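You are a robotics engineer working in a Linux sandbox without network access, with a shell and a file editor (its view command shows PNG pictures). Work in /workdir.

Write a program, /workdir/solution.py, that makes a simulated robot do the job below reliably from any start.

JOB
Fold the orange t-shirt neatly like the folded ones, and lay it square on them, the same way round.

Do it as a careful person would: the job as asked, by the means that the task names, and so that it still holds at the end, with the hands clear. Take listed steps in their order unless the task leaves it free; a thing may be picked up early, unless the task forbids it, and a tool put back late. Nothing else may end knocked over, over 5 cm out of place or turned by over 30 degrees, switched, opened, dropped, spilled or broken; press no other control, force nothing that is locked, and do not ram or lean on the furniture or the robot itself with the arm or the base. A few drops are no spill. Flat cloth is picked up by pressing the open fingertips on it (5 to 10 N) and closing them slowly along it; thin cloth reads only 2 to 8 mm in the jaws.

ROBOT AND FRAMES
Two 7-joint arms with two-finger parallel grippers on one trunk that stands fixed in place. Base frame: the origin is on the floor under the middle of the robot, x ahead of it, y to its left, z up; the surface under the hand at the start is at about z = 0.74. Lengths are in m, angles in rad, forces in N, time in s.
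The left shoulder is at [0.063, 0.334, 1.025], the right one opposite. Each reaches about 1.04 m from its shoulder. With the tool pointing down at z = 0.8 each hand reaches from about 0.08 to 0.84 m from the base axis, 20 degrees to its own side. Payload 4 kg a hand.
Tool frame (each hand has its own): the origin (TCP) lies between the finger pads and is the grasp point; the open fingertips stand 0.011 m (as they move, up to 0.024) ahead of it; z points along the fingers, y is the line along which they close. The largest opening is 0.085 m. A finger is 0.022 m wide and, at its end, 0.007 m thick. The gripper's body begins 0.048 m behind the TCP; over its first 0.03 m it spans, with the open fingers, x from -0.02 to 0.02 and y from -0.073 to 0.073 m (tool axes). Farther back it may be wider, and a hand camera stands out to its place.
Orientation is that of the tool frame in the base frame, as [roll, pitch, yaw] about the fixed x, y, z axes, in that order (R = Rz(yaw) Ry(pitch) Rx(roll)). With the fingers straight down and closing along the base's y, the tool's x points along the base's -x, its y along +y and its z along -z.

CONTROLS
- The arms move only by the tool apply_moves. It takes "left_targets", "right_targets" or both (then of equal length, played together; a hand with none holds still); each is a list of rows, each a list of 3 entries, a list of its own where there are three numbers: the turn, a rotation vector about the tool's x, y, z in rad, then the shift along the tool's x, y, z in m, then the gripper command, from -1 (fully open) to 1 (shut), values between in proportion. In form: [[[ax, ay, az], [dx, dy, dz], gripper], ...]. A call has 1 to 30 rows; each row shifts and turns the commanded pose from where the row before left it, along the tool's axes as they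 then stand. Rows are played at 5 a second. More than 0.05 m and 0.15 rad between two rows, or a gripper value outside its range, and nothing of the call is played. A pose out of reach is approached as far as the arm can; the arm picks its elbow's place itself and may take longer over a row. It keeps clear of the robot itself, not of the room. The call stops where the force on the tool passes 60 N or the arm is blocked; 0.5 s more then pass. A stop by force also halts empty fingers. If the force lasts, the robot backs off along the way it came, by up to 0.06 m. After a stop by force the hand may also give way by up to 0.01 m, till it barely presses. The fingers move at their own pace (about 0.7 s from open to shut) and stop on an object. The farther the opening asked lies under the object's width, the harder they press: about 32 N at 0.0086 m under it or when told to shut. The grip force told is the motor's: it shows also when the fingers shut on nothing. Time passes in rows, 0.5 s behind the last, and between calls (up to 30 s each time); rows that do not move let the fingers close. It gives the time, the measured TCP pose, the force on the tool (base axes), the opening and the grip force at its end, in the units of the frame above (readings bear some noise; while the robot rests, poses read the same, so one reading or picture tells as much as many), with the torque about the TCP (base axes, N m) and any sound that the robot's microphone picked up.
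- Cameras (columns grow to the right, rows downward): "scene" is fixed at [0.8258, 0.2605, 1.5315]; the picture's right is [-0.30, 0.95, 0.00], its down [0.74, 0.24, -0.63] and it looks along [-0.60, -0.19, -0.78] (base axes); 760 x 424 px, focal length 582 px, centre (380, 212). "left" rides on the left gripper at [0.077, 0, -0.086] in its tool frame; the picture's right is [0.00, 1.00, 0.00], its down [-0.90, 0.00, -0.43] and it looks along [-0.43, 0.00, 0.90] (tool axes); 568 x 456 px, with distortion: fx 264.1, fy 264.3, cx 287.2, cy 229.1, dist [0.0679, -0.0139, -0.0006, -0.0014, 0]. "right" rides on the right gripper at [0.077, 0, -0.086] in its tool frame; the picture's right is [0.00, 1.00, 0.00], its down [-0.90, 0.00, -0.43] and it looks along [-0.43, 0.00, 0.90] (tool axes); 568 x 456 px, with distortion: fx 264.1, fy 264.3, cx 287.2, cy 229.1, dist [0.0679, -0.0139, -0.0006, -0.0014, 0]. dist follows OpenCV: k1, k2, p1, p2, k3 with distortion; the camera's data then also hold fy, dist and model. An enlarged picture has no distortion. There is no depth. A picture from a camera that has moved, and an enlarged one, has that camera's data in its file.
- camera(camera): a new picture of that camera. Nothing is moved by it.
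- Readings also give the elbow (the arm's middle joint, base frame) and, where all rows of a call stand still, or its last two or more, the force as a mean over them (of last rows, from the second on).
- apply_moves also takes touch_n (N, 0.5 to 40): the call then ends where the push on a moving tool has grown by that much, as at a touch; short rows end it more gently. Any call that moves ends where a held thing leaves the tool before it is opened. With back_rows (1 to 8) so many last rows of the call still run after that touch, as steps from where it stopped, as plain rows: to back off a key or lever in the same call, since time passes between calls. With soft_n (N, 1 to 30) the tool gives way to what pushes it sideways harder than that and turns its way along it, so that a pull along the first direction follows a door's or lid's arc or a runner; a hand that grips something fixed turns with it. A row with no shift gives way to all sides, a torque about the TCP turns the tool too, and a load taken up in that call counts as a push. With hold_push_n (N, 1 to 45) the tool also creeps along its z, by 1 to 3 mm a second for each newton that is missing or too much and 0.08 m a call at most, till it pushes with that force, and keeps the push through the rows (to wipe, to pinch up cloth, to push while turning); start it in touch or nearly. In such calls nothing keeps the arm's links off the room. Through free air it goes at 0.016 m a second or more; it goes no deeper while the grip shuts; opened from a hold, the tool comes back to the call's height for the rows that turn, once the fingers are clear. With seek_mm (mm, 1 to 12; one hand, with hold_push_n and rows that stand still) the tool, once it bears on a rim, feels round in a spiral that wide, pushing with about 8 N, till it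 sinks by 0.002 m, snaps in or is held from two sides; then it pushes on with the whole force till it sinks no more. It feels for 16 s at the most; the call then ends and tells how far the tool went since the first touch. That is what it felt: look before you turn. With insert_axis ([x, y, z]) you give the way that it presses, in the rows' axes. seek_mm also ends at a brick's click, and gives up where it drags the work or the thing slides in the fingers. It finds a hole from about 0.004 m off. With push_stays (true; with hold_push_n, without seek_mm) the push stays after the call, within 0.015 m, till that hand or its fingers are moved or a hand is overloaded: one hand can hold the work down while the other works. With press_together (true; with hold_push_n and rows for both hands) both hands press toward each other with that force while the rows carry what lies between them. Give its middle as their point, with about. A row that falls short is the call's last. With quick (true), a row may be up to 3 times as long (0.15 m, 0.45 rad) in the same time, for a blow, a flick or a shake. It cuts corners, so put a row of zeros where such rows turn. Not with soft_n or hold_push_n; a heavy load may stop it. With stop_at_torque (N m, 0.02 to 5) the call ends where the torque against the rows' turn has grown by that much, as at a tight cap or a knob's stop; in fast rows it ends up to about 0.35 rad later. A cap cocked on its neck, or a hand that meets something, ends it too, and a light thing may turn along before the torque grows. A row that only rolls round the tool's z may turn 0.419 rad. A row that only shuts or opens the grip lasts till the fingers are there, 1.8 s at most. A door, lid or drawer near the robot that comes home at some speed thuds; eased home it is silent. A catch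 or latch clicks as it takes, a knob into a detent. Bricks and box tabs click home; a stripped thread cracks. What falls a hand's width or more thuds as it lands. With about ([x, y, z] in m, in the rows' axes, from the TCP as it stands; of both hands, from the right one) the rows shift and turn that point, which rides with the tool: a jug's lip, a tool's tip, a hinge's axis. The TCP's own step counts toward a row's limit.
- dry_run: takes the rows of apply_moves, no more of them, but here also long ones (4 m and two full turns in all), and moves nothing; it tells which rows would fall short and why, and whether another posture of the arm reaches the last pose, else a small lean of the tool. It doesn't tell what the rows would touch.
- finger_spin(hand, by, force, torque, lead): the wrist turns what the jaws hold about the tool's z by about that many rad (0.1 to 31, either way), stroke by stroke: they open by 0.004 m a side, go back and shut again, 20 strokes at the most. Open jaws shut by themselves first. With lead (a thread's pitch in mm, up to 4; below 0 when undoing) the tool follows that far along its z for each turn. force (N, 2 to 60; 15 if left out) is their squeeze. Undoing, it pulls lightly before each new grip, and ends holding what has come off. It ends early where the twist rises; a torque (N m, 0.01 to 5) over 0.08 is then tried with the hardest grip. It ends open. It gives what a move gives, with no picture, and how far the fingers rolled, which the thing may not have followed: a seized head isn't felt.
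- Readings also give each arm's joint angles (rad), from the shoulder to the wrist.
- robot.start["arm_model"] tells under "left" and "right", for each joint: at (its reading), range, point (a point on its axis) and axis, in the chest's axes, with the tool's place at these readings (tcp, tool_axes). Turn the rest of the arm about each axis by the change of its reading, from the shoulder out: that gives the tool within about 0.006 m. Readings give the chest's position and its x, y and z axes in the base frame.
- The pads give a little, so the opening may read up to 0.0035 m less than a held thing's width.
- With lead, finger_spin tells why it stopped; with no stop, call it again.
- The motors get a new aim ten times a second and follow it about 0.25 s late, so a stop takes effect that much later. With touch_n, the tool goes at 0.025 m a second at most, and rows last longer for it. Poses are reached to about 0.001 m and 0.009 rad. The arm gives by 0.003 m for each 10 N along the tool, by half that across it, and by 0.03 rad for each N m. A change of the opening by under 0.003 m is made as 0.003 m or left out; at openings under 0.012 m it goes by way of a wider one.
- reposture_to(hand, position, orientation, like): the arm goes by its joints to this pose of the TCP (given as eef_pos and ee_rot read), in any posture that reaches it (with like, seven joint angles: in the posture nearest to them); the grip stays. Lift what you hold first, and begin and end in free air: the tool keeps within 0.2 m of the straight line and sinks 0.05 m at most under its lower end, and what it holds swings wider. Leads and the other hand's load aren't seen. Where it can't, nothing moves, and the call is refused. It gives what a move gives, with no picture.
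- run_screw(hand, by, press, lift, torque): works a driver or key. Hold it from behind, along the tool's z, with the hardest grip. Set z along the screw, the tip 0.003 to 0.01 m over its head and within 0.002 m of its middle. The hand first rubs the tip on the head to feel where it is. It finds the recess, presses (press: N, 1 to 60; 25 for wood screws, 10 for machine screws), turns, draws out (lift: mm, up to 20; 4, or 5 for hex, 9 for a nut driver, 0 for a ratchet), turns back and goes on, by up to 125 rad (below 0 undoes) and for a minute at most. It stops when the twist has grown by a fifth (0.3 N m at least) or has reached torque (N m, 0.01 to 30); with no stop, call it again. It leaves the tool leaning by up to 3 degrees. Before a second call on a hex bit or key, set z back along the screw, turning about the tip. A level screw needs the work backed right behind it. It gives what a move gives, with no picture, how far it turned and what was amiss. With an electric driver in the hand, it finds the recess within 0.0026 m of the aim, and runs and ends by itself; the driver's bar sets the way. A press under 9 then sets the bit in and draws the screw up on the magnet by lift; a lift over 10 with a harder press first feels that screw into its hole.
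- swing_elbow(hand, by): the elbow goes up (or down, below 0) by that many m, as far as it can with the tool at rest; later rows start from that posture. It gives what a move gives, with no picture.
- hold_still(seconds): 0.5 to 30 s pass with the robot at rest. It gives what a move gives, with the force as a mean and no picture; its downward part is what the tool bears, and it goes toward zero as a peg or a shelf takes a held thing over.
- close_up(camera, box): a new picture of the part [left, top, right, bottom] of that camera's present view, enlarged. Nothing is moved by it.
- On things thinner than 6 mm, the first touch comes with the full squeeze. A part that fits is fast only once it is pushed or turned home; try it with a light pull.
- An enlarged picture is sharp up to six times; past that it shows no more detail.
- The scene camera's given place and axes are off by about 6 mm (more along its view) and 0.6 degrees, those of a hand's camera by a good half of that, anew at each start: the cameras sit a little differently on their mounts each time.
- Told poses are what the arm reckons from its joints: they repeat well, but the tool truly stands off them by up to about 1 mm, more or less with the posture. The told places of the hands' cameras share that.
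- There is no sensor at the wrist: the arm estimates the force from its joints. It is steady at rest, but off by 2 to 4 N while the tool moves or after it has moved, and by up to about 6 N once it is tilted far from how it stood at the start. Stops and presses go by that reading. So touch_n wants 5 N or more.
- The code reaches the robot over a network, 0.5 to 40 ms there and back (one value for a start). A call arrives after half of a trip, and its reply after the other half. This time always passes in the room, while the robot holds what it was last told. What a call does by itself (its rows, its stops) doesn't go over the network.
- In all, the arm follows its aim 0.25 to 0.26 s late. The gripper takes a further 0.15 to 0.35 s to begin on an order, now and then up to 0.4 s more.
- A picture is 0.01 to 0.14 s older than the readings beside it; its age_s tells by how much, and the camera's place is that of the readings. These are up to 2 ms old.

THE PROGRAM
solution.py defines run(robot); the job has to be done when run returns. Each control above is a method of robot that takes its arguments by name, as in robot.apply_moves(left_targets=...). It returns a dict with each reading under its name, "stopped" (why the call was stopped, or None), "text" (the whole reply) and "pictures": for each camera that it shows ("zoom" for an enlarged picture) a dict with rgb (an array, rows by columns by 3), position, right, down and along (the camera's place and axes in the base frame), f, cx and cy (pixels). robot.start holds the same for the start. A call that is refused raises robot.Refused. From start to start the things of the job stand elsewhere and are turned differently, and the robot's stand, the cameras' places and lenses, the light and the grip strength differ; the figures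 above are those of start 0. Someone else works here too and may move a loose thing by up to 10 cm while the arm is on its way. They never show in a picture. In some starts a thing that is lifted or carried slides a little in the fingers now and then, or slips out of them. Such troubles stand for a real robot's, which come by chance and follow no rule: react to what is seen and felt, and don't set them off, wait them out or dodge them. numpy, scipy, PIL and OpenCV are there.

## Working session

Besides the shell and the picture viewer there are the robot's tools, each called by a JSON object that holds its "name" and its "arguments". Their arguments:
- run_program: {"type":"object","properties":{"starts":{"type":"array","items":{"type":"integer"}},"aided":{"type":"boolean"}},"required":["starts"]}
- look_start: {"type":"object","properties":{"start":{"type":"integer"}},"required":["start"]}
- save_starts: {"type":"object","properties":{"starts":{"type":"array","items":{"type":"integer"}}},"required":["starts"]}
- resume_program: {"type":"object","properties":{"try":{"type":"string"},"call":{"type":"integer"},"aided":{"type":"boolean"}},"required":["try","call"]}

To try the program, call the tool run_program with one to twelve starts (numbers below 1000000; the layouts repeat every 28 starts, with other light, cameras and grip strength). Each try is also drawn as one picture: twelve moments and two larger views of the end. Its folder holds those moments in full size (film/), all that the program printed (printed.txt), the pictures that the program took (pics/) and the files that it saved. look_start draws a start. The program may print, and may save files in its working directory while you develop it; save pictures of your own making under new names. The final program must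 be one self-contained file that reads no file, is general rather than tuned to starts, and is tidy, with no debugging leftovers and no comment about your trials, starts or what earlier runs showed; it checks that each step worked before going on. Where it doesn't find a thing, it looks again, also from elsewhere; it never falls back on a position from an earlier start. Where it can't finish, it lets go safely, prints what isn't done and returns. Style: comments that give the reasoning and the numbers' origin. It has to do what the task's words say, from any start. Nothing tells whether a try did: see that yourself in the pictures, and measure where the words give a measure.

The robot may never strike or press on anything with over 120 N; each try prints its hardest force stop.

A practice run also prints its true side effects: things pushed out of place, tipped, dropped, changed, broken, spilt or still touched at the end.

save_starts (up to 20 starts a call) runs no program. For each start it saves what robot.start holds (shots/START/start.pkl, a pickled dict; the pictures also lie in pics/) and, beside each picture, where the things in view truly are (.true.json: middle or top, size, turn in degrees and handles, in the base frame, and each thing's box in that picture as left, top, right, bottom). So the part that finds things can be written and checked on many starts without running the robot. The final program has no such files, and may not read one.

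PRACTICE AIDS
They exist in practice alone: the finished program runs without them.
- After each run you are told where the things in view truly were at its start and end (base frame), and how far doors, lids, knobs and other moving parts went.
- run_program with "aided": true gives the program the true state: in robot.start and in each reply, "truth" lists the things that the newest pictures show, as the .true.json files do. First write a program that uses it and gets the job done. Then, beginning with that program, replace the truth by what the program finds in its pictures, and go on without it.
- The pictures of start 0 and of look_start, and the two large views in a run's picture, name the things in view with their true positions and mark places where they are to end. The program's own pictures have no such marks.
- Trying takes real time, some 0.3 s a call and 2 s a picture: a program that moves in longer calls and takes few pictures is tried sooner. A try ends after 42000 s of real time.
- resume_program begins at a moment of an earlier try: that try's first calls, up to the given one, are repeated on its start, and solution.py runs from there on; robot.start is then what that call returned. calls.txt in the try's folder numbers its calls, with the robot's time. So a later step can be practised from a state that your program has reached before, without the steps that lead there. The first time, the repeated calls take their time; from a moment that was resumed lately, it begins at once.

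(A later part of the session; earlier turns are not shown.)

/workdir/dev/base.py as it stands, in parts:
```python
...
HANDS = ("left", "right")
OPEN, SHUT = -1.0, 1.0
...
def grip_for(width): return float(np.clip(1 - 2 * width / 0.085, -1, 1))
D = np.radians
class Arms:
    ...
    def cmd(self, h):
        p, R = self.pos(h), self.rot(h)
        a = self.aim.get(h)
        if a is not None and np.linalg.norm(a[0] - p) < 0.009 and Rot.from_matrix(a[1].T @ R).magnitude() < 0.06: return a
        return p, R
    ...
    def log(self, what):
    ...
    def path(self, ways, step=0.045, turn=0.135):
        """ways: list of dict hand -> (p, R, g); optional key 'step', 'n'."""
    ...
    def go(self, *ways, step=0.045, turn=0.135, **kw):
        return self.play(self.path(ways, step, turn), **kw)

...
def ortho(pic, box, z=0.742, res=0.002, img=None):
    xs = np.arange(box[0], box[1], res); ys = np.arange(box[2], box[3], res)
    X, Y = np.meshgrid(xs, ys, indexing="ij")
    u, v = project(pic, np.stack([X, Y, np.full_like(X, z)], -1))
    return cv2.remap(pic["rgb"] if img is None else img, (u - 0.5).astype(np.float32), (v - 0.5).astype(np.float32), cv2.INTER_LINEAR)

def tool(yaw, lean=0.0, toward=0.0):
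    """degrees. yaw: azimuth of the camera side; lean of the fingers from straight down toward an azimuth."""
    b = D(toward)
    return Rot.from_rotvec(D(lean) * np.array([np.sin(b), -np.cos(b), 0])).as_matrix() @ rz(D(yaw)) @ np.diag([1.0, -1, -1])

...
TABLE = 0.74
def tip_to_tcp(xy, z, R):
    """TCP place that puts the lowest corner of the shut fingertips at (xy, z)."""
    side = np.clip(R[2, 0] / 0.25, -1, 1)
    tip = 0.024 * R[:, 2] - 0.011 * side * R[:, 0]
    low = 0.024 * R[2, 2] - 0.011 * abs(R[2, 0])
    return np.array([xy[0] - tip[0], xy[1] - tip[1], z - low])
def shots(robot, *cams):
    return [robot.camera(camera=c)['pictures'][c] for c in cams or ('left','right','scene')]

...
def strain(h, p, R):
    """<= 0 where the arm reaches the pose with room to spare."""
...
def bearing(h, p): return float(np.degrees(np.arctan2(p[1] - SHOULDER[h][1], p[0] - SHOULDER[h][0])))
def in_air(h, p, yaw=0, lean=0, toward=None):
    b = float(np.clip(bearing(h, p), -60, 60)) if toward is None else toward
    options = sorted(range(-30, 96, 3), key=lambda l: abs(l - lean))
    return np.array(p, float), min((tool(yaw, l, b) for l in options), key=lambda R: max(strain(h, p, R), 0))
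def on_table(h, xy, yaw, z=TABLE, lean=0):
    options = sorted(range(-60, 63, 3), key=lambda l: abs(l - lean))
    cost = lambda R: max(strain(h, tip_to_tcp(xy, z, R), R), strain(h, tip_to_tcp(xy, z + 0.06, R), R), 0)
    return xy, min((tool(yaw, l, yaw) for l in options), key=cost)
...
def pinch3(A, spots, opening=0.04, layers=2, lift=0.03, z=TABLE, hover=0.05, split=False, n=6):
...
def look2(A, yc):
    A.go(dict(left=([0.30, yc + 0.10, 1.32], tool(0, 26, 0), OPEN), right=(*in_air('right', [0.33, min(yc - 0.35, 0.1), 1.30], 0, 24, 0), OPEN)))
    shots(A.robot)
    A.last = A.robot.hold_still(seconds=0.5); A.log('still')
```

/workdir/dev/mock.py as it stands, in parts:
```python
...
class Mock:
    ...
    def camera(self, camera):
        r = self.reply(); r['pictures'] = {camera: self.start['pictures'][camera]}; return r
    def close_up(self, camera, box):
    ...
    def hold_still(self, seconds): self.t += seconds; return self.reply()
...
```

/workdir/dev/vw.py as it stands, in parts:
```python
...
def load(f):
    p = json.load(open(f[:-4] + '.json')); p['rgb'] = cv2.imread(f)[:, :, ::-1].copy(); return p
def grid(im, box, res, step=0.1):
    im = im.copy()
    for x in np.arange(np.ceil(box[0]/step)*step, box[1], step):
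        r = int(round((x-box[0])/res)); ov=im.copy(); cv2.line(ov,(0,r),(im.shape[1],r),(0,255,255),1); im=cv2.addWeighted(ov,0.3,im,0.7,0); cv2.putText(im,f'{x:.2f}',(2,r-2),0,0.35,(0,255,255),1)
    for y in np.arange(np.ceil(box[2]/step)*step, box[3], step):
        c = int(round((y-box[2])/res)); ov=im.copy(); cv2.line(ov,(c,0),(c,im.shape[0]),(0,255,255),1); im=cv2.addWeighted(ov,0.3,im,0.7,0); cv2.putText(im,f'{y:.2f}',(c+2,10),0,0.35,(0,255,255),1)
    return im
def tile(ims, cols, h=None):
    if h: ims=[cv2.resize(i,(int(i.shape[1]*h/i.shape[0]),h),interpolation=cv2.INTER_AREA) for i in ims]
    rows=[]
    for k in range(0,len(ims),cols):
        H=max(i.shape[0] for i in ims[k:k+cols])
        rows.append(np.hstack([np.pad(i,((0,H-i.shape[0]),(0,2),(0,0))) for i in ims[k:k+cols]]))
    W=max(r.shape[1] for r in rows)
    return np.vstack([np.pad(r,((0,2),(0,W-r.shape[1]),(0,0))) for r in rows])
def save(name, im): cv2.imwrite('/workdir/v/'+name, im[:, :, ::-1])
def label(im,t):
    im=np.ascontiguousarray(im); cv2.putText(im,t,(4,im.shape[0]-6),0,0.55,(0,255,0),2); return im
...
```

{"name": "resume_program", "arguments": {"try": "010_start1", "call": 30, "aided": true}}

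```text
start 1: the program ran to its end; ended at 101 s after 17 calls; force stops 0; side effects: none; picture: runs/011_start1/film.png
truly, at the start (base frame, m): orange t-shirt middle [0.484, 0.097, 0.764], its own corners (two of the hem, then the upper outer ends) [[0.349, 0.215, 0.742], [0.273, 0.135, 0.755], [0.505, -0.099, 0.741], [0.429, 0.195, 0.775]], the middle of its top edge [0.636, 0.069, 0.742], 27% lying open; folded orange t-shirt middle [0.534, -0.328, 0.769], turned -98.0 degrees; folded orange t-shirt middle [0.538, -0.339, 0.749], turned -100.0 degrees
truly, at the end (base frame, m): orange t-shirt middle [0.479, 0.228, 0.757], its own corners (two of the hem, then the upper outer ends) [[0.439, 0.33, 0.759], [0.493, 0.16, 0.76], [0.508, 0.157, 0.782], [0.499, 0.34, 0.783]], the middle of its top edge [0.257, 0.213, 0.742], 31% lying open
```

```bash
cd /workdir; ls -t runs | head -2
```

```text
011_start1
010_start7
```

```bash
cd /workdir; grep -v '^   ' runs/011_start1/log.txt | cut -c1-250; cat runs/011_start1/calls.txt | tail -20; ls runs/011_start1/pics | grep png; cat > /tmp/a.py <<'E'
import sys; sys.path.insert(0,'/workdir/dev')
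from vw import *
run=sys.argv[1]; n=int(sys.argv[2])
fs=sorted(glob.glob(f'/workdir/runs/{run}/pics/*.png'))[-n:]
ims=[label(load(f)['rgb'],os.path.basename(f)) for f in fs]
box=(0.2,0.85,-0.55,0.6)
f=[f for f in fs if 'left' in f][-1]
ims.append(grid(ortho(load(f),box,res=0.0015,z=0.76),box,0.0015))
save('p.jpg',tile(ims,2,400))
E
python3 /tmp/a.py 011_start1 7
```

```text
[15:45:22     8s] t=76.1 move stop= l [0.47, 0.481, 1.001] w=0.0848 F=[-1.4, -2.1, -0.5] r [0.46, -0.052, 1.0] w=0.0851 F=[1.7, 0.6, 1.0] ["left joints allow a turn about the tool's z of: [5.236, -1.92]", "right joints allow a turn about the tool's z
[15:45:28    14s] t=77.9 move stop= l [0.469, 0.488, 0.817] w=0.0399 F=[0.5, 1.3, 1.6] r [0.46, -0.049, 0.814] w=0.0399 F=[1.7, 1.4, 1.2] ["left joints allow a turn about the tool's z of: [5.061, -2.793]", "right joints allow a turn about the tool's 
[15:45:47    34s] t=78.8 move stop= l [0.47, 0.488, 0.769] w=0.0399 F=[-1.0, -0.1, 9.6] r [0.46, -0.049, 0.764] w=0.0403 F=[0.9, 2.1, 5.9] ["left joints allow a turn about the tool's z of: [5.061, -2.793]", "right joints allow a turn about the tool's
[15:47:58   165s] t=82.0 move stop= l [0.469, 0.488, 0.797] w=0.0033 F=[1.3, 1.5, -1.0] r [0.46, -0.049, 0.794] w=0.0023 F=[0.3, 1.7, 1.6] ["left joints allow a turn about the tool's z of: [5.061, -2.793]", "right joints allow a turn about the tool's
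[15:50:41   328s] t=85.9 move stop= l [0.469, 0.232, 0.787] w=0.0033 F=[0.3, 0.3, -2.1] r [0.46, -0.049, 0.794] w=0.0023 F=[0.5, -0.1, 2.1] ["left joints allow a turn about the tool's z of: [6.109, -1.92]"]
[15:52:39   445s] t=90.1 move stop= l [0.47, 0.38, 0.986] w=0.0353 F=[0.3, 1.2, 0.8] r [0.46, -0.049, 0.794] w=0.0023 F=[0.9, 1.3, 1.5] ["left joints allow a turn about the tool's z of: [5.585, -2.094]"]
[15:54:12   539s] t=93.3 move stop= l [0.469, 0.38, 0.986] w=0.0353 F=[0.5, 1.3, 0.9] r [0.461, 0.206, 0.786] w=0.0023 F=[2.6, 1.7, 2.6] ["right joints allow a turn about the tool's z of: [0.698, -5.934]"]
[15:55:32   618s] t=96.1 move stop= l [0.47, 0.38, 0.986] w=0.0353 F=[1.0, 0.5, -0.3] r [0.46, 0.055, 0.984] w=0.0356 F=[1.3, 2.4, 0.1] ["right joints allow a turn about the tool's z of: [0.873, -5.934]"]
[15:55:43   630s] t=99.5 move stop= l [0.3, 0.32, 1.32] w=0.0851 F=[0.0, 0.1, -2.0] r [0.331, -0.13, 1.3] w=0.0851 F=[2.5, 2.0, 1.2] ["left joints allow a turn about the tool's z of: [3.84, -3.84]", "right joints allow a turn about the tool's z of: [
[15:55:50   636s] t=100.5 still stop= l [0.3, 0.319, 1.32] w=0.0851 F=[-1.1, 0.2, -1.6] r [0.33, -0.13, 1.301] w=0.0851 F=[1.9, 1.0, 1.5] []
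28 72.1 s apply_moves
29 72.1 s camera
30 73.2 s hold_still
31 76.1 s apply_moves
32 77.9 s apply_moves
33 78.8 s apply_moves
34 82.0 s apply_moves
35 85.9 s apply_moves
36 85.9 s camera
37 90.1 s apply_moves
38 90.1 s camera
39 93.3 s apply_moves
40 93.3 s camera
41 96.1 s apply_moves
42 96.1 s camera
43 99.5 s apply_moves
44 99.5 s camera
45 99.5 s camera
46 99.5 s camera
47 100.5 s hold_still
049_scene.png
051_scene.png
053_scene.png
055_scene.png
057_left.png
058_right.png
059_scene.png
```

View /workdir/v/p.jpg

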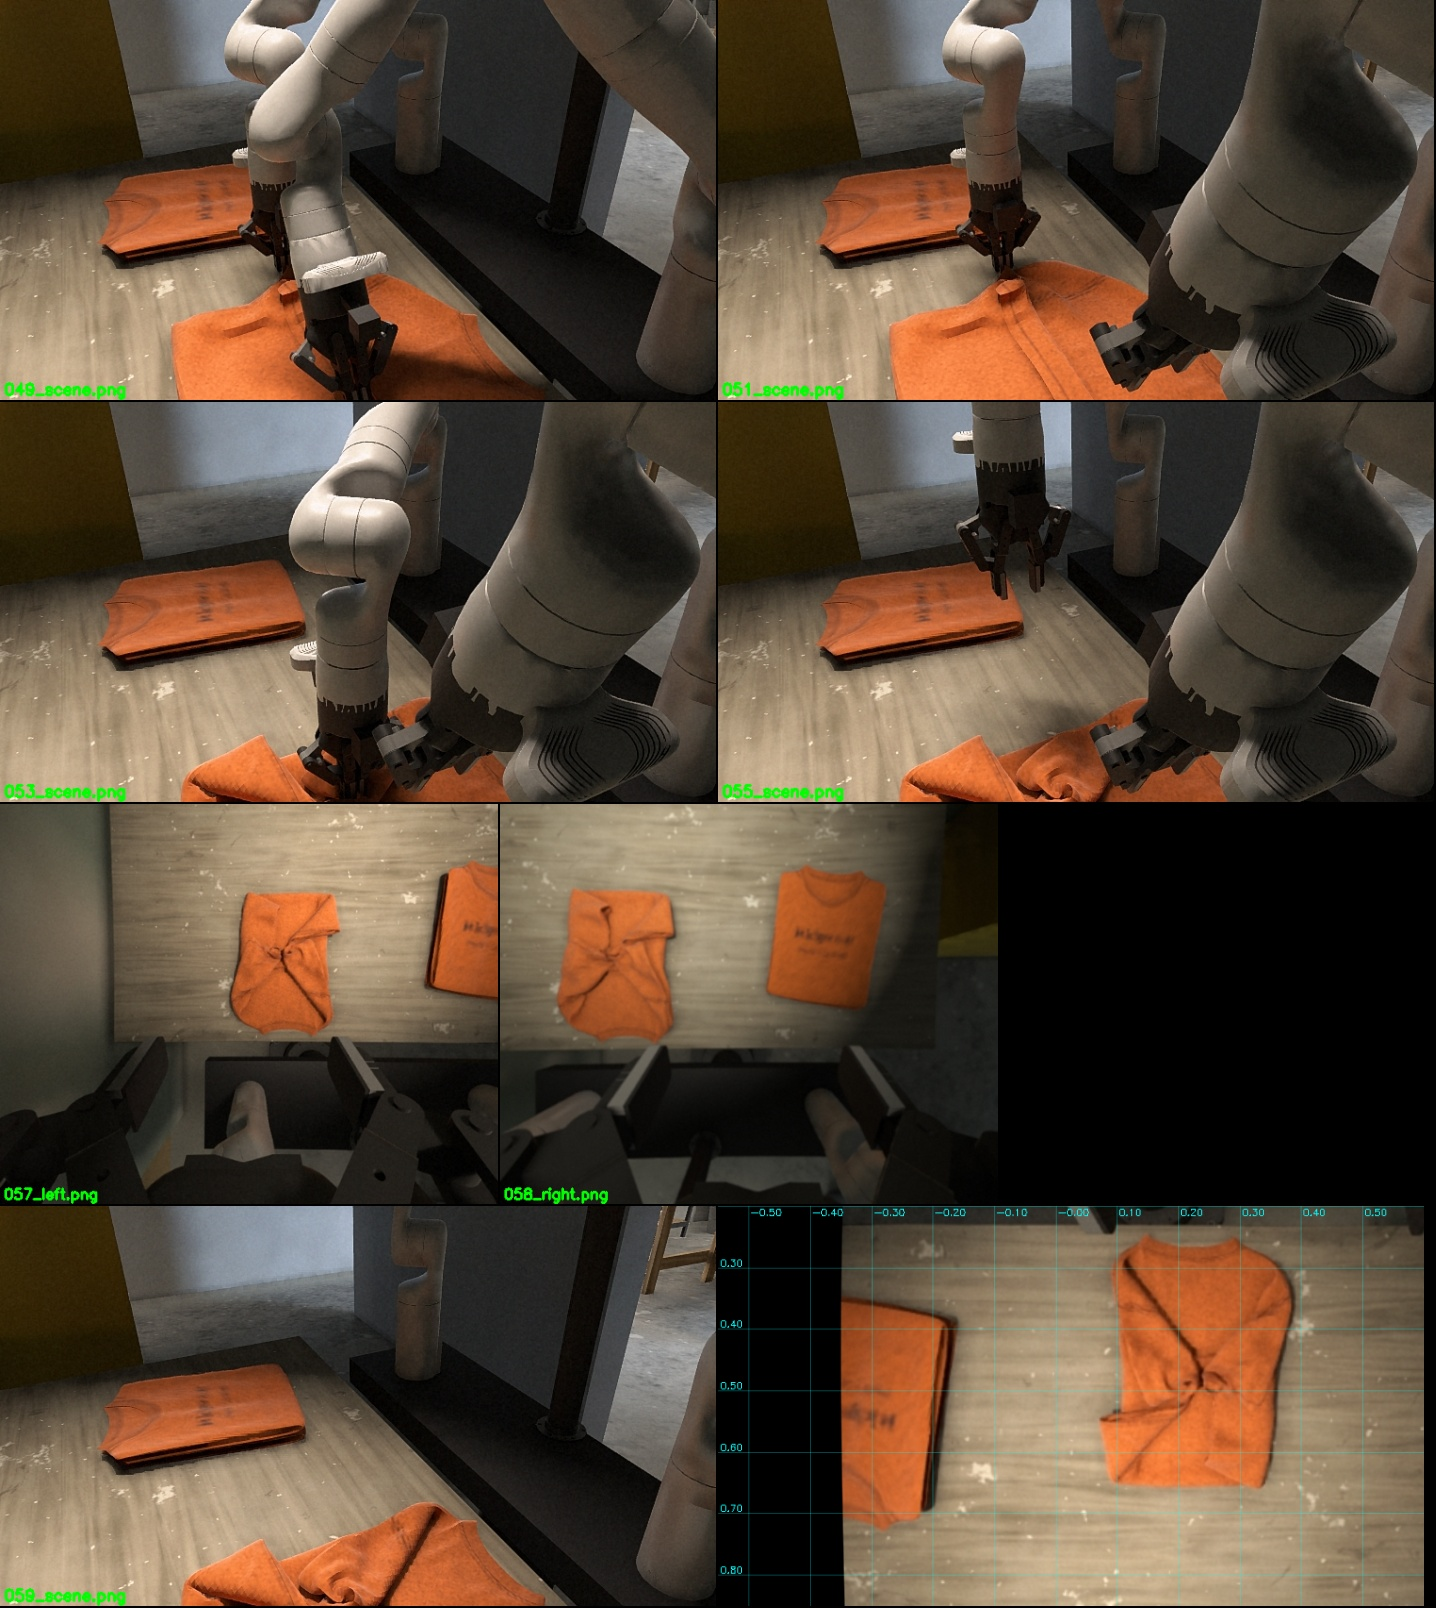

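```bash
cd /workdir; sed -i 's/extra = \[l for l in r\[.text.\].split(.\\n.) if not l.startswith((.time:., .left_., .right_., .chest.))\]/extra = [l for l in r["text"].split("\\n") if not l.startswith(("time:", "left_", "right_", "chest")) and "joints allow" not in l]/' dev/base.py; grep -n "extra =" dev/base.py
cat > dev/e3.py <<'E'
def arcs(P, Q, R0, R1, k=0.8, n=7, z1=0.025):
    out = []
    for t in np.linspace(0, 1, n + 1)[1:]:
        w = {}
        for h in P:
            p0, p1 = np.array(P[h]), np.array(Q[h]); d = np.linalg.norm(p1 - p0) / 2
            R = Slerp([0, 1], Rot.from_matrix([R0[h], R1[h]]))(t).as_matrix(); s = (1 - np.cos(np.pi * (0.1 + 0.9 * t))) / 2
            w[h] = (tip_to_tcp(p0 + s * (p1 - p0), TABLE + z1 * t + k * d * np.sin(np.pi * (0.1 + 0.9 * t)), R), R)
        out.append(w)
    return out
def let_go(A, out, opening=0.035):
    p = {h: A.cmd(h)[0] for h in HANDS}; out = np.r_[out, 0]
    at = lambda d, z, g=None: {h: (p[h] + d * out + [0, 0, z], None, g) for h in HANDS}
    A.go(at(0, 0.001, grip_for(opening)), at(0.001, 0.002), at(0.002, 0.003), at(0.01, 0.008), at(0.025, 0.03), at(0.025, 0.07))
def run(robot):
    A = Arms(robot)
    for side, N, F, line in ((-1, (0.385, -0.047), (0.625, -0.010), 0.068), (1, (0.385, 0.487), (0.625, 0.447), 0.372)):
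        P = dict(right=N, left=F); Q = {h: (P[h][0], 2 * line - P[h][1]) for h in P}
        yaw = dict(left=-90, right=90)
        R0 = {h: on_table(h, P[h], yaw[h])[1] for h in P}; R1 = {h: on_table(h, Q[h], yaw[h])[1] for h in P}
        if side < 0: A.go({h: ([*P[h], 1.0], R0[h]) for h in P})
        w = pinch3(A, {h: (P[h], R0[h]) for h in P}, layers=3)
        A.go(*arcs(P, Q, R0, R1))
        let_go(A, [0, -side])
        shots(robot, 'scene')
    look2(A, 0.22)
    half = 0.113
    P = dict(left=(0.643, 0.22 + half), right=(0.643, 0.22 - half))
    w = pinch3(A, {h: on_table(h, P[h], 0) for h in P}, layers=8, opening=0.035, split=True)
    c = np.array([0.534, -0.328]); a = -8; u = np.array([np.cos(D(a)), np.sin(D(a))]); v = np.array([-u[1], u[0]])
    def both(xy, z, yaw, lean):
        v = np.array([-np.sin(D(yaw)), np.cos(D(yaw))])
        return {h: in_air(h, [*(xy + s * half * v), z], yaw, lean, yaw if h == 'right' else None) for h, s in zip(HANDS, (1, -1))}
    A.go(both([0.58, 0.22], 0.98, 0, 10), both([0.48, 0.22], 1.15, 0, 15), both([0.5, 0.2], 1.25, 0, 20))
    shots(robot, 'scene')
    A.go(both(c + 0.19 * u, 1.25, a, 35))
    shots(robot, 'scene', 'left')
    A.go(both(c + 0.19 * u, 1.19, a, 30), both(c + 0.05 * u, 1.03, a, 15), both(c - 0.12 * u, 0.86, a, 5), both(c - 0.175 * u, 0.822, a, 0))
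    shots(robot, 'scene')
    let_go(A, -u)
    shots(robot, 'scene')
    look2(A, 0.0)
E
cat dev/base.py dev/e3.py > solution.py; FROM=010_start1 python3 dev/mock.py 1
```

```text
55:            extra = [l for l in r["text"].split("\n") if not l.startswith(("time:", "left_", "right_", "chest")) and "joints allow" not in l]
start 1
  time 45 calls 34
```

{"name": "resume_program", "arguments": {"try": "010_start1", "call": 30, "aided": true}}

```text
start 1: the program ran to its end; ended at 133 s after 33 calls; force stops 0; side effects: none; picture: runs/012_start1/film.png
truly, at the start (base frame, m): orange t-shirt middle [0.484, 0.097, 0.764], its own corners (two of the hem, then the upper outer ends) [[0.349, 0.215, 0.742], [0.273, 0.135, 0.755], [0.505, -0.099, 0.741], [0.429, 0.195, 0.775]], the middle of its top edge [0.636, 0.069, 0.742], 27% lying open; folded orange t-shirt middle [0.534, -0.328, 0.769], turned -98.0 degrees; folded orange t-shirt middle [0.538, -0.339, 0.749], turned -100.0 degrees
truly, at the end (base frame, m): orange t-shirt middle [0.48, 0.225, 0.757], its own corners (two of the hem, then the upper outer ends) [[0.441, 0.304, 0.756], [0.49, 0.162, 0.759], [0.393, 0.196, 0.748], [0.392, 0.246, 0.754]], the middle of its top edge [0.26, 0.216, 0.742], 26% lying open
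```

```bash
cd /workdir; R=$(ls -t runs | head -1); echo $R; grep -v '^   ' runs/$R/log.txt | cut -c1-250; ls runs/$R/pics | grep png
```

```text
012_start1
[15:59:28    12s] t=76.8 move stop= l [0.624, -0.009, 1.0] w=0.0848 F=[-0.3, -0.7, -1.2] r [0.384, -0.048, 1.002] w=0.0851 F=[1.1, 0.7, 1.6] []
[15:59:35    19s] t=79.3 move stop= l [0.624, -0.009, 0.814] w=0.0399 F=[0.2, 1.0, -1.4] r [0.384, -0.048, 0.815] w=0.0399 F=[1.2, 2.5, 1.3] []
[16:01:53   157s] t=83.5 move stop= l [0.624, -0.01, 0.794] w=0.0033 F=[-0.3, 0.2, -2.0] r [0.385, -0.048, 0.794] w=0.0059 F=[2.2, 2.3, 0.1] []
[16:03:19   243s] t=86.0 move stop= l [0.624, 0.147, 0.789] w=0.0033 F=[-0.6, 0.3, 0.6] r [0.385, 0.182, 0.79] w=0.0059 F=[2.1, 1.8, 1.2] []
[16:04:21   305s] t=88.5 move stop= l [0.624, 0.172, 0.858] w=0.0353 F=[0.6, -0.2, -0.3] r [0.386, 0.208, 0.859] w=0.0347 F=[0.9, 1.3, 0.7] []
[16:04:32   316s] t=91.7 move stop= l [0.624, 0.448, 0.815] w=0.0413 F=[-0.8, 0.0, -1.2] r [0.387, 0.48, 0.816] w=0.0409 F=[2.1, 0.2, 0.6] []
[16:06:21   425s] t=95.4 move stop= l [0.624, 0.448, 0.795] w=0.0059 F=[-1.7, 0.7, -3.2] r [0.387, 0.48, 0.795] w=0.0056 F=[2.8, 0.3, 0.5] []
[16:07:39   503s] t=97.5 move stop= l [0.624, 0.298, 0.789] w=0.0053 F=[-0.1, -0.1, 0.1] r [0.386, 0.256, 0.79] w=0.0056 F=[-0.1, 2.9, 0.0] []
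[16:08:49   573s] t=100.0 move stop= l [0.624, 0.273, 0.858] w=0.0353 F=[0.2, -0.9, -0.7] r [0.386, 0.231, 0.859] w=0.0356 F=[1.5, 1.0, 2.2] []
[16:09:04   588s] t=103.9 move stop= l [0.3, 0.32, 1.32] w=0.0851 F=[-0.7, -0.2, -1.7] r [0.33, -0.13, 1.3] w=0.0851 F=[0.8, 1.9, 1.0] []
[16:09:09   593s] t=105.0 still stop= l [0.3, 0.32, 1.319] w=0.0851 F=[0.1, -0.2, -1.3] r [0.33, -0.13, 1.299] w=0.0851 F=[1.4, 0.8, 1.0] []
[16:09:19   603s] t=109.5 move stop= l [0.642, 0.333, 0.814] w=0.0347 F=[-1.3, 0.1, -1.2] r [0.647, 0.105, 0.816] w=0.0353 F=[1.5, 1.4, 0.5] []
[16:09:36   620s] t=110.5 move stop= l [0.642, 0.334, 0.771] w=0.0353 F=[-1.2, 0.2, 4.4] r [0.646, 0.105, 0.77] w=0.0356 F=[0.5, -0.7, 3.4] []
[16:10:51   695s] t=113.1 move stop= l [0.642, 0.333, 0.795] w=0.0 F=[-0.4, 0.3, -2.1] r [0.647, 0.105, 0.796] w=0.0 F=[0.1, 0.7, 1.6] []
[16:11:12   716s] t=117.1 move stop= l [0.5, 0.312, 1.251] w=0.0 F=[-1.8, 1.3, -0.2] r [0.5, 0.086, 1.25] w=0.0 F=[1.3, 0.6, 1.2] []
[16:11:25   729s] t=121.4 move stop= l [0.738, -0.243, 1.248] w=0.0 F=[-0.9, 2.5, -1.7] r [0.706, -0.468, 1.252] w=0.0 F=[1.0, 0.1, 2.5] []
[16:11:39   743s] t=125.8 move stop= l [0.376, -0.191, 0.821] w=0.0 F=[0.0, -0.3, -0.3] r [0.345, -0.417, 0.824] w=0.0 F=[1.4, 1.6, 0.9] []
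[16:11:47   751s] t=128.2 move stop= l [0.351, -0.187, 0.89] w=0.0347 F=[-1.1, 0.7, -1.2] r [0.32, -0.413, 0.893] w=0.0347 F=[2.3, 1.3, 0.4] []
[16:12:00   764s] t=132.3 move stop= l [0.301, 0.1, 1.32] w=0.0851 F=[-0.1, 0.3, -2.2] r [0.33, -0.351, 1.301] w=0.0848 F=[1.0, 0.5, 1.3] []
[16:12:05   769s] t=133.4 still stop= l [0.3, 0.1, 1.32] w=0.0851 F=[-0.4, 0.1, -2.1] r [0.33, -0.351, 1.301] w=0.0848 F=[0.9, 0.5, 1.3] []
049_scene.png
055_scene.png
057_left.png
058_right.png
059_scene.png
067_scene.png
069_scene.png
070_left.png
072_scene.png
074_scene.png
076_left.png
077_right.png
078_scene.png
```

```bash
cd /workdir; cat > dev/top.py <<'E'
import sys; sys.path.insert(0,'/workdir/dev')
from vw import *
# usage: top.py x0 x1 y0 y1 z res file...
box=tuple(map(float,sys.argv[1:5])); z=float(sys.argv[5]); res=float(sys.argv[6]); ims=[]
for f in sys.argv[7:]:
    f=glob.glob('/workdir/runs/'+f.split('/')[0]+'/pics/'+f.split('/')[1]+'*.png')[0]
    ims.append(label(grid(ortho(load(f),box,res=res,z=z),box,res,0.05),f[14:]))
save('p.jpg',tile(ims,int(os.environ.get('COLS',2))))
E
python3 dev/top.py 0.2 0.72 -0.02 0.46 0.755 0.0008 012_start1/057 012_start1/058 012_start1/076
```

```text
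(no output)
```

View /workdir/v/p.jpg

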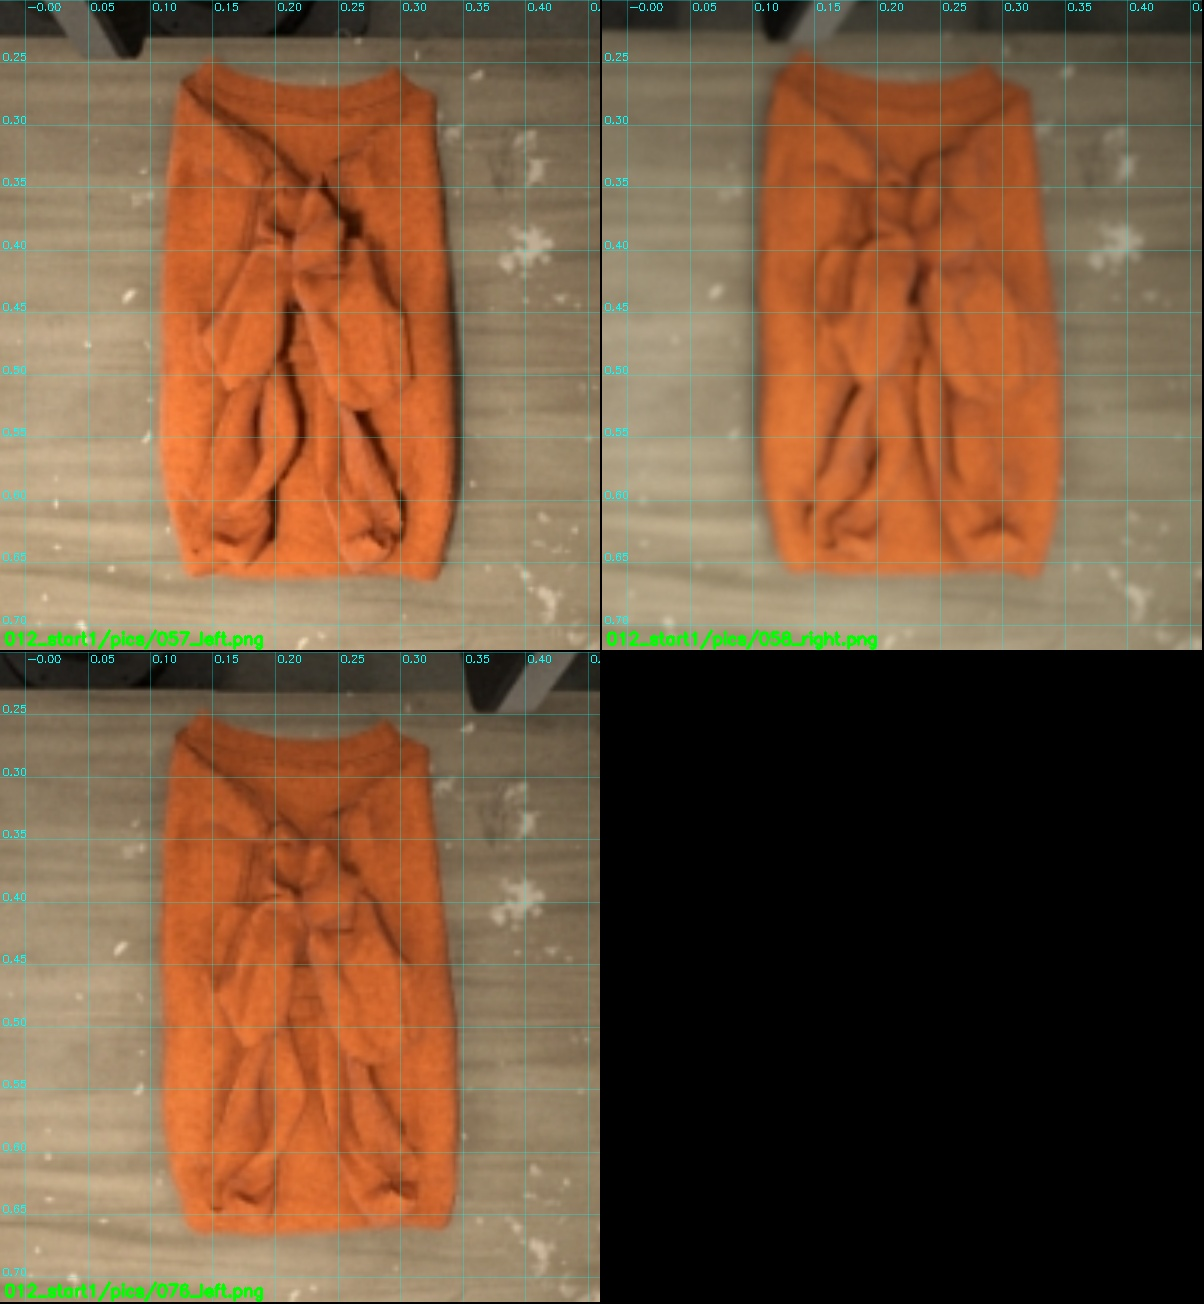

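```bash
cd /workdir; sed -n 40,52p runs/012_start1/calls.txt; python3 - <<'E'
s=open('/workdir/dev/e3.py').read()
i=s.index('def run(robot)')
s=s[:i]+'''def run(robot):
    A = Arms(robot)
    half = 0.085
    P = dict(left=(0.634, 0.222 + half), right=(0.634, 0.222 - half)); yaws = dict(left=90, right=-90)
    A.go({h: ([*P[h], 0.95], on_table(h, P[h], yaws[h])[1]) for h in P})
    spots = {h: on_table(h, P[h], yaws[h]) for h in P}
    w = pinch3(A, spots, layers=6, opening=0.04, split=True)
    if min(w.values()) < 0.001: look2(A, 0.22); return
    c = np.array([0.534, -0.328]); a = -8; u = np.array([np.cos(D(a)), np.sin(D(a))]); v = np.array([-u[1], u[0]])
    def both(xy, z, yaw, lean):
        v = np.array([-np.sin(D(yaw)), np.cos(D(yaw))])
        return {h: in_air(h, [*(xy + s * half * v), z], yaw + yaws[h], lean, yaw if h == 'right' else None) for h, s in zip(HANDS, (1, -1))}
    A.go(both([0.58, 0.22], 0.98, 0, 10), both([0.48, 0.22], 1.15, 0, 15), both([0.5, 0.1], 1.25, 0, 20))
    shots(robot, 'scene')
    A.go(both(c + 0.19 * u, 1.25, a, 35))
    shots(robot, 'scene')
    A.go(both(c + 0.19 * u, 1.19, a, 30), both(c + 0.05 * u, 1.03, a, 15))
    shots(robot, 'scene')
    A.go(both(c - 0.12 * u, 0.86, a, 5), both(c - 0.17 * u, 0.822, a, 0))
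    shots(robot, 'scene')
    let_go(A, -u)
    shots(robot, 'scene')
    look2(A, -0.1)
'''
open('/workdir/dev/e4.py','w').write(s)
E
cat dev/base.py dev/e4.py > solution.py; FROM=011_start1 python3 dev/mock.py 1
```

```text
40 100.0 s apply_moves
41 100.0 s camera
42 103.9 s apply_moves
43 103.9 s camera
44 103.9 s camera
45 103.9 s camera
46 105.0 s hold_still
47 109.5 s apply_moves
48 110.5 s apply_moves
49 113.1 s apply_moves
50 117.1 s apply_moves
51 117.1 s camera
52 121.4 s apply_moves
start 1
  time 23 calls 20
```

{"name": "resume_program", "arguments": {"try": "012_start1", "call": 46, "aided": true}}

```text
start 1: the program ran to its end; ended at 135 s after 19 calls; force stops 0; side effects: none; picture: runs/013_start1/film.png
truly, at the start (base frame, m): orange t-shirt middle [0.484, 0.097, 0.764], its own corners (two of the hem, then the upper outer ends) [[0.349, 0.215, 0.742], [0.273, 0.135, 0.755], [0.505, -0.099, 0.741], [0.429, 0.195, 0.775]], the middle of its top edge [0.636, 0.069, 0.742], 27% lying open; folded orange t-shirt middle [0.534, -0.328, 0.769], turned -98.0 degrees; folded orange t-shirt middle [0.538, -0.339, 0.749], turned -100.0 degrees
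truly, at the end (base frame, m): orange t-shirt middle [0.532, -0.31, 0.796], its own corners (two of the hem, then the upper outer ends) [[0.587, -0.297, 0.798], [0.539, -0.378, 0.781], [0.633, -0.447, 0.801], [0.605, -0.275, 0.78]], the middle of its top edge [0.694, -0.269, 0.782], 27% lying open
```

```bash
cd /workdir; R=$(ls -t runs | head -1); echo $R; grep -v '^   ' runs/$R/log.txt | cut -c1-250; python3 - <<E
import sys; sys.path.insert(0,'/workdir/dev')
from vw import *
fs=sorted(glob.glob('/workdir/runs/$R/pics/*.png'))
ims=[label(load(f)['rgb'],os.path.basename(f)) for f in fs if 'scene' in f]
box=(0.25,0.8,-0.6,-0.05)
f=[f for f in fs if 'right' in f][-1]
ims.append(grid(ortho(load(f),box,res=0.001,z=0.795),box,0.001))
save('p.jpg',tile(ims,2,424))
E
```

```text
013_start1
[16:26:28    10s] t=109.0 move stop= l [0.634, 0.307, 0.952] w=0.0851 F=[-1.1, 1.3, -1.0] r [0.636, 0.136, 0.954] w=0.0851 F=[1.3, 2.0, 0.2] []
[16:27:22    65s] t=111.2 move stop= l [0.634, 0.307, 0.816] w=0.0403 F=[0.2, -0.2, 1.3] r [0.637, 0.14, 0.819] w=0.0409 F=[2.5, 0.2, 1.7] []
[16:28:09   111s] t=112.1 move stop= l [0.634, 0.307, 0.772] w=0.0409 F=[-2.1, -0.3, 8.8] r [0.638, 0.141, 0.773] w=0.0409 F=[0.3, 0.7, 4.0] []
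[16:31:38   320s] t=115.6 move stop= l [0.634, 0.307, 0.796] w=0.004 F=[-0.8, 0.0, -2.3] r [0.636, 0.141, 0.798] w=0.002 F=[1.2, 1.5, 2.4] []
[16:33:39   441s] t=119.4 move stop= l [0.5, 0.186, 1.252] w=0.004 F=[-1.7, 1.0, -2.2] r [0.5, 0.014, 1.251] w=0.002 F=[1.8, 0.9, 0.4] []
[16:34:56   519s] t=122.4 move stop= l [0.736, -0.27, 1.253] w=0.004 F=[0.2, 2.8, -2.2] r [0.709, -0.441, 1.251] w=0.002 F=[1.0, 2.0, 0.5] []
[16:36:21   603s] t=125.1 move stop= l [0.598, -0.251, 1.033] w=0.004 F=[-1.0, -0.1, 0.4] r [0.571, -0.42, 1.031] w=0.002 F=[0.3, 1.2, 0.1] []
[16:37:41   683s] t=127.4 move stop= l [0.38, -0.221, 0.826] w=0.004 F=[0.6, -0.4, 0.4] r [0.354, -0.388, 0.823] w=0.002 F=[2.8, 1.0, 1.2] []
[16:38:29   732s] t=129.9 move stop= l [0.355, -0.218, 0.895] w=0.0347 F=[-1.0, 0.1, -1.0] r [0.329, -0.385, 0.892] w=0.0347 F=[1.4, -0.1, -0.7] []
[16:38:39   741s] t=133.8 move stop= l [0.302, 0.001, 1.322] w=0.0851 F=[-1.1, -0.1, -0.7] r [0.328, -0.45, 1.301] w=0.0851 F=[1.0, 2.4, 0.1] []
[16:38:44   746s] t=134.9 still stop= l [0.302, 0.0, 1.322] w=0.0851 F=[-1.3, -0.1, -0.5] r [0.328, -0.45, 1.301] w=0.0851 F=[1.7, 2.5, 0.7] []
```

View /workdir/v/p.jpg

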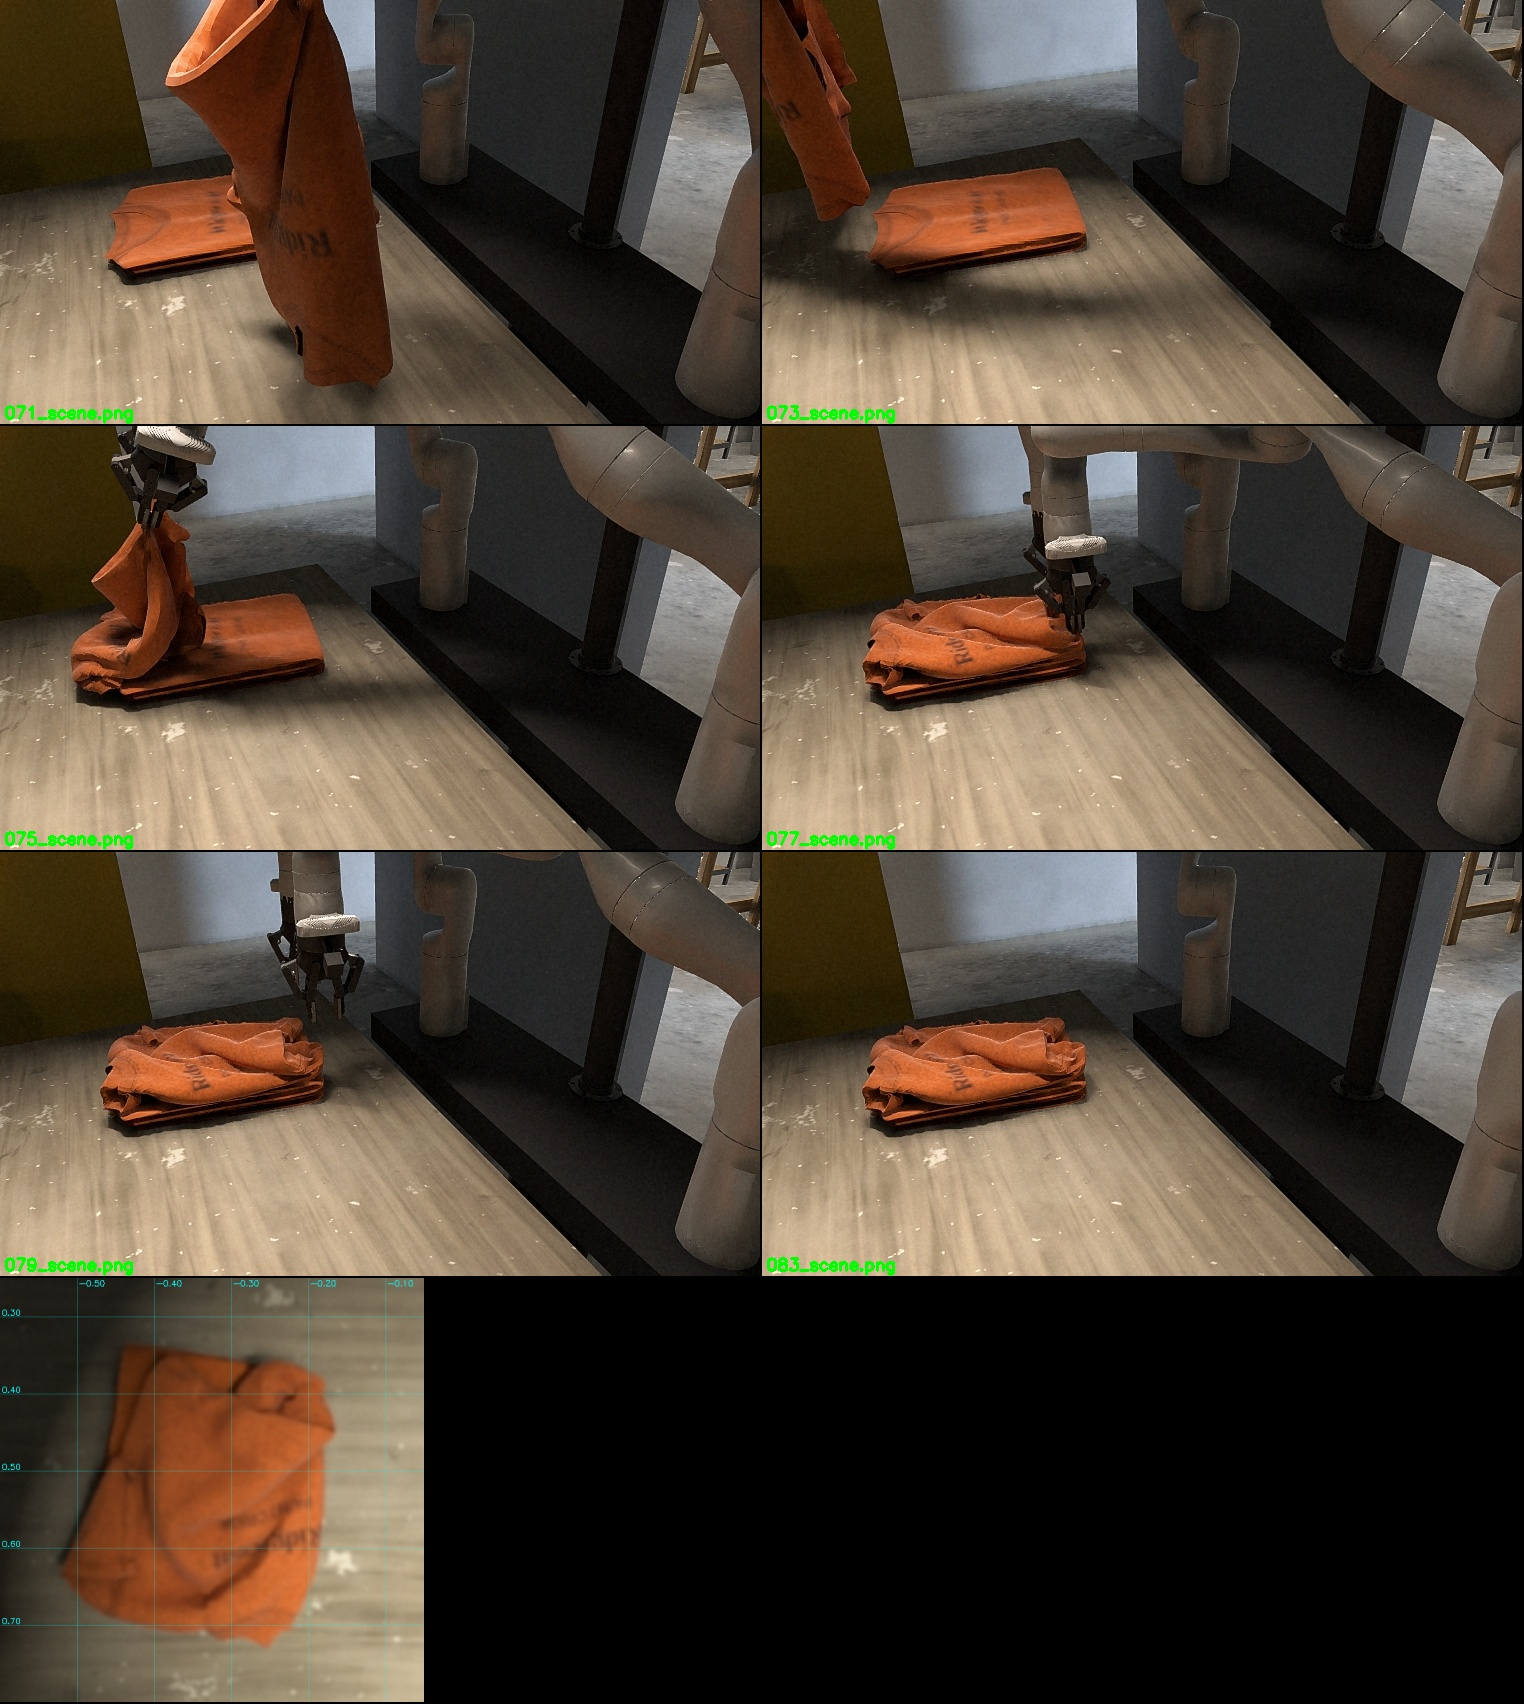

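```bash
cd /workdir; cat >> dev/base.py <<'E'
def let_go(A, out, opening=0.035, far=0.025):
    p = {h: A.cmd(h)[0] for h in HANDS}; out = np.r_[out, 0]
    at = lambda d, z, g=None: {h: (p[h] + d * out + [0, 0, z], None, g) for h in HANDS}
    A.go(at(0, 0.001, grip_for(opening)), at(0.001, 0.002), at(0.002, 0.003), at(0.6 * far, 0.005), at(far, 0.015), at(far, 0.06))
def redness(rgb):
    c = cv2.GaussianBlur(rgb.astype(np.float32), (0, 0), 1.0) + 4
    return np.log(c[..., 0] / c[..., 1])
def quick_mask(pic, box, z=0.745, res=0.002, seed=None):
    r = ortho(pic, box, z, res, img=redness(pic['rgb']))
    m = (r > 0.42).astype(np.uint8)
    m = cv2.morphologyEx(m, cv2.MORPH_CLOSE, np.ones((5, 5), np.uint8))
    n, lab = cv2.connectedComponents(m)
    return lab == lab[int((seed[0] - box[0]) / res), int((seed[1] - box[2]) / res)]
E
cat > dev/e5.py <<'E'
def tuck(A, P, out, drag):
    """P: hand -> point on the fold line; out: +-1 along y."""
    yaw = {h: float(np.clip(bearing(h, P[h]), -20, 20)) if h == 'left' else 0 for h in P}
    spots = {h: on_table(h, P[h], yaw[h]) for h in P}
    w = pinch3(A, spots, layers=2, n=7)
    def at(s, z):
        d = {}
        for h in P:
            xy = np.array(P[h]) + [0.004 if h == 'left' else -0.004, -out * s]
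            R = spots[h][1]; p = tip_to_tcp(xy, TABLE + z, R)
            if strain(h, p, R) > 0.012: R = in_air(h, p, yaw[h], 15, bearing(h, p))[1]; p = tip_to_tcp(xy, TABLE + z, R)
            d[h] = (p, R)
        return d
    A.go(at(0.05, 0.115), at(0.13, 0.165), at(0.17, 0.165))
    shots(A.robot, 'scene', 'right')
    A.go(at(0.155, 0.11), at(0.08, 0.055), at(0, 0.025), at(-drag, 0.015))
    let_go(A, [0, out])
def look3(A, yc):
    A.go(dict(left=([0.42, yc + 0.05, 1.34], tool(0, 34, 0), OPEN), right=(*in_air('right', [0.33, min(yc - 0.4, 0.1), 1.30], 0, 24, 0), OPEN)))
    pic = shots(A.robot)[0]
    A.last = A.robot.hold_still(seconds=0.5); A.log('still')
    return pic
def run(robot):
    A = Arms(robot)
    tuck(A, dict(right=(0.358, 0.075), left=(0.965, 0.075)), -1, 0.06)
    pic = look3(A, 0.2)
    box = (0.2, 1.1, -0.15, 0.6); m = quick_mask(pic, box, seed=(0.6, 0.2))
    edge = lambda x: box[2] + 0.002 * np.nonzero(m[int((x - box[0]) / 0.002)])[0][[0, -1]]
    e1, e2 = edge(0.62), edge(0.9); print(e1, e2)
    y = (e1[1] + e2[1]) / 2 - 0.097
    top = box[0] + 0.002 * np.nonzero(m[:, int((y - box[2]) / 0.002)])[0][0]; print(y, top)
    tuck(A, dict(right=(top + 0.022, y), left=(0.975, y)), 1, 0.0)
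    pic = look3(A, 0.15)
    m = quick_mask(pic, box, seed=(0.6, 0.2)); x = 0.665; e = edge(x); print(e)
    P = dict(left=(x, e[1] - 0.016), right=(x, e[0] + 0.016)); yaws = dict(left=90, right=-90)
    A.go({h: ([*P[h], 0.95], on_table(h, P[h], yaws[h])[1]) for h in P})
    w = pinch3(A, {h: on_table(h, P[h], yaws[h]) for h in P}, layers=3, opening=0.045, split=True, n=7)
    if min(w.values()) < 0.001: look3(A, 0.15); return
    both = lambda x, z, lean=0: {h: in_air(h, [x, P[h][1], z], yaws[h], lean) for h in P}
    A.go(both(0.66, 1.0), both(0.55, 1.17), both(0.36, 1.17))
    shots(robot, 'scene')
    A.go(both(0.36, 1.12), both(0.52, 0.96), both(0.68, 0.81), both(0.74, 0.78))
    let_go(A, [1, 0])
    look3(A, 0.15)
E
cat dev/base.py dev/e5.py > solution.py; python3 - <<'E'
import sys; sys.path.insert(0,'/workdir/dev')
from vw import *
p=load('/workdir/runs/010_start3/pics/031_left.png')
box=(0.2,1.1,-0.15,0.6); m=quick_mask(p,box,seed=(0.6,0.2))
for x in (0.36,0.5,0.62,0.9): print(x, box[2]+0.002*np.nonzero(m[int((x-box[0])/0.002)])[0][[0,-1]])
for y in (0.055,0.075,0.095,0.36): print(y, box[0]+0.002*np.nonzero(m[:,int((y-box[2])/0.002)])[0][[0,-1]])
E
sed -i "s#r = self.reply(); r\['pictures'\] = {camera: self.start\['pictures'\]\[camera\]}; return r#r = self.reply(); r['pictures'] = {camera: __import__('vw').load('/workdir/runs/' + os.environ['PIC']) if os.environ.get('PIC') else self.start['pictures'][camera]}; return r#" dev/mock.py; PIC=010_start3/pics/031_left.png FROM=010_start3 python3 dev/mock.py 3
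```

```text
0.36 [0.008 0.412]
0.5 [-0.058  0.516]
0.62 [-0.014  0.454]
0.9 [-0.02   0.452]
0.055 [0.34  0.912]
0.075 [0.332 0.912]
0.095 [0.324 0.912]
0.36 [0.34  0.912]
start 3
[-0.014  0.454] [-0.02   0.452]
0.356 0.34
[-0.016  0.452]
  time 55 calls 38
```

```bash
cd /workdir; sed -i 's/right=(0.358, 0.075), left=(0.965, 0.075)/right=(0.353, 0.075), left=(0.972, 0.075)/' dev/e5.py; cat dev/base.py dev/e5.py > solution.py; PIC=010_start3/pics/031_left.png FROM=010_start3 python3 dev/mock.py 3
```

```text
start 3
[-0.014  0.454] [-0.02   0.452]
0.356 0.34
[-0.016  0.452]
  time 55 calls 38
```

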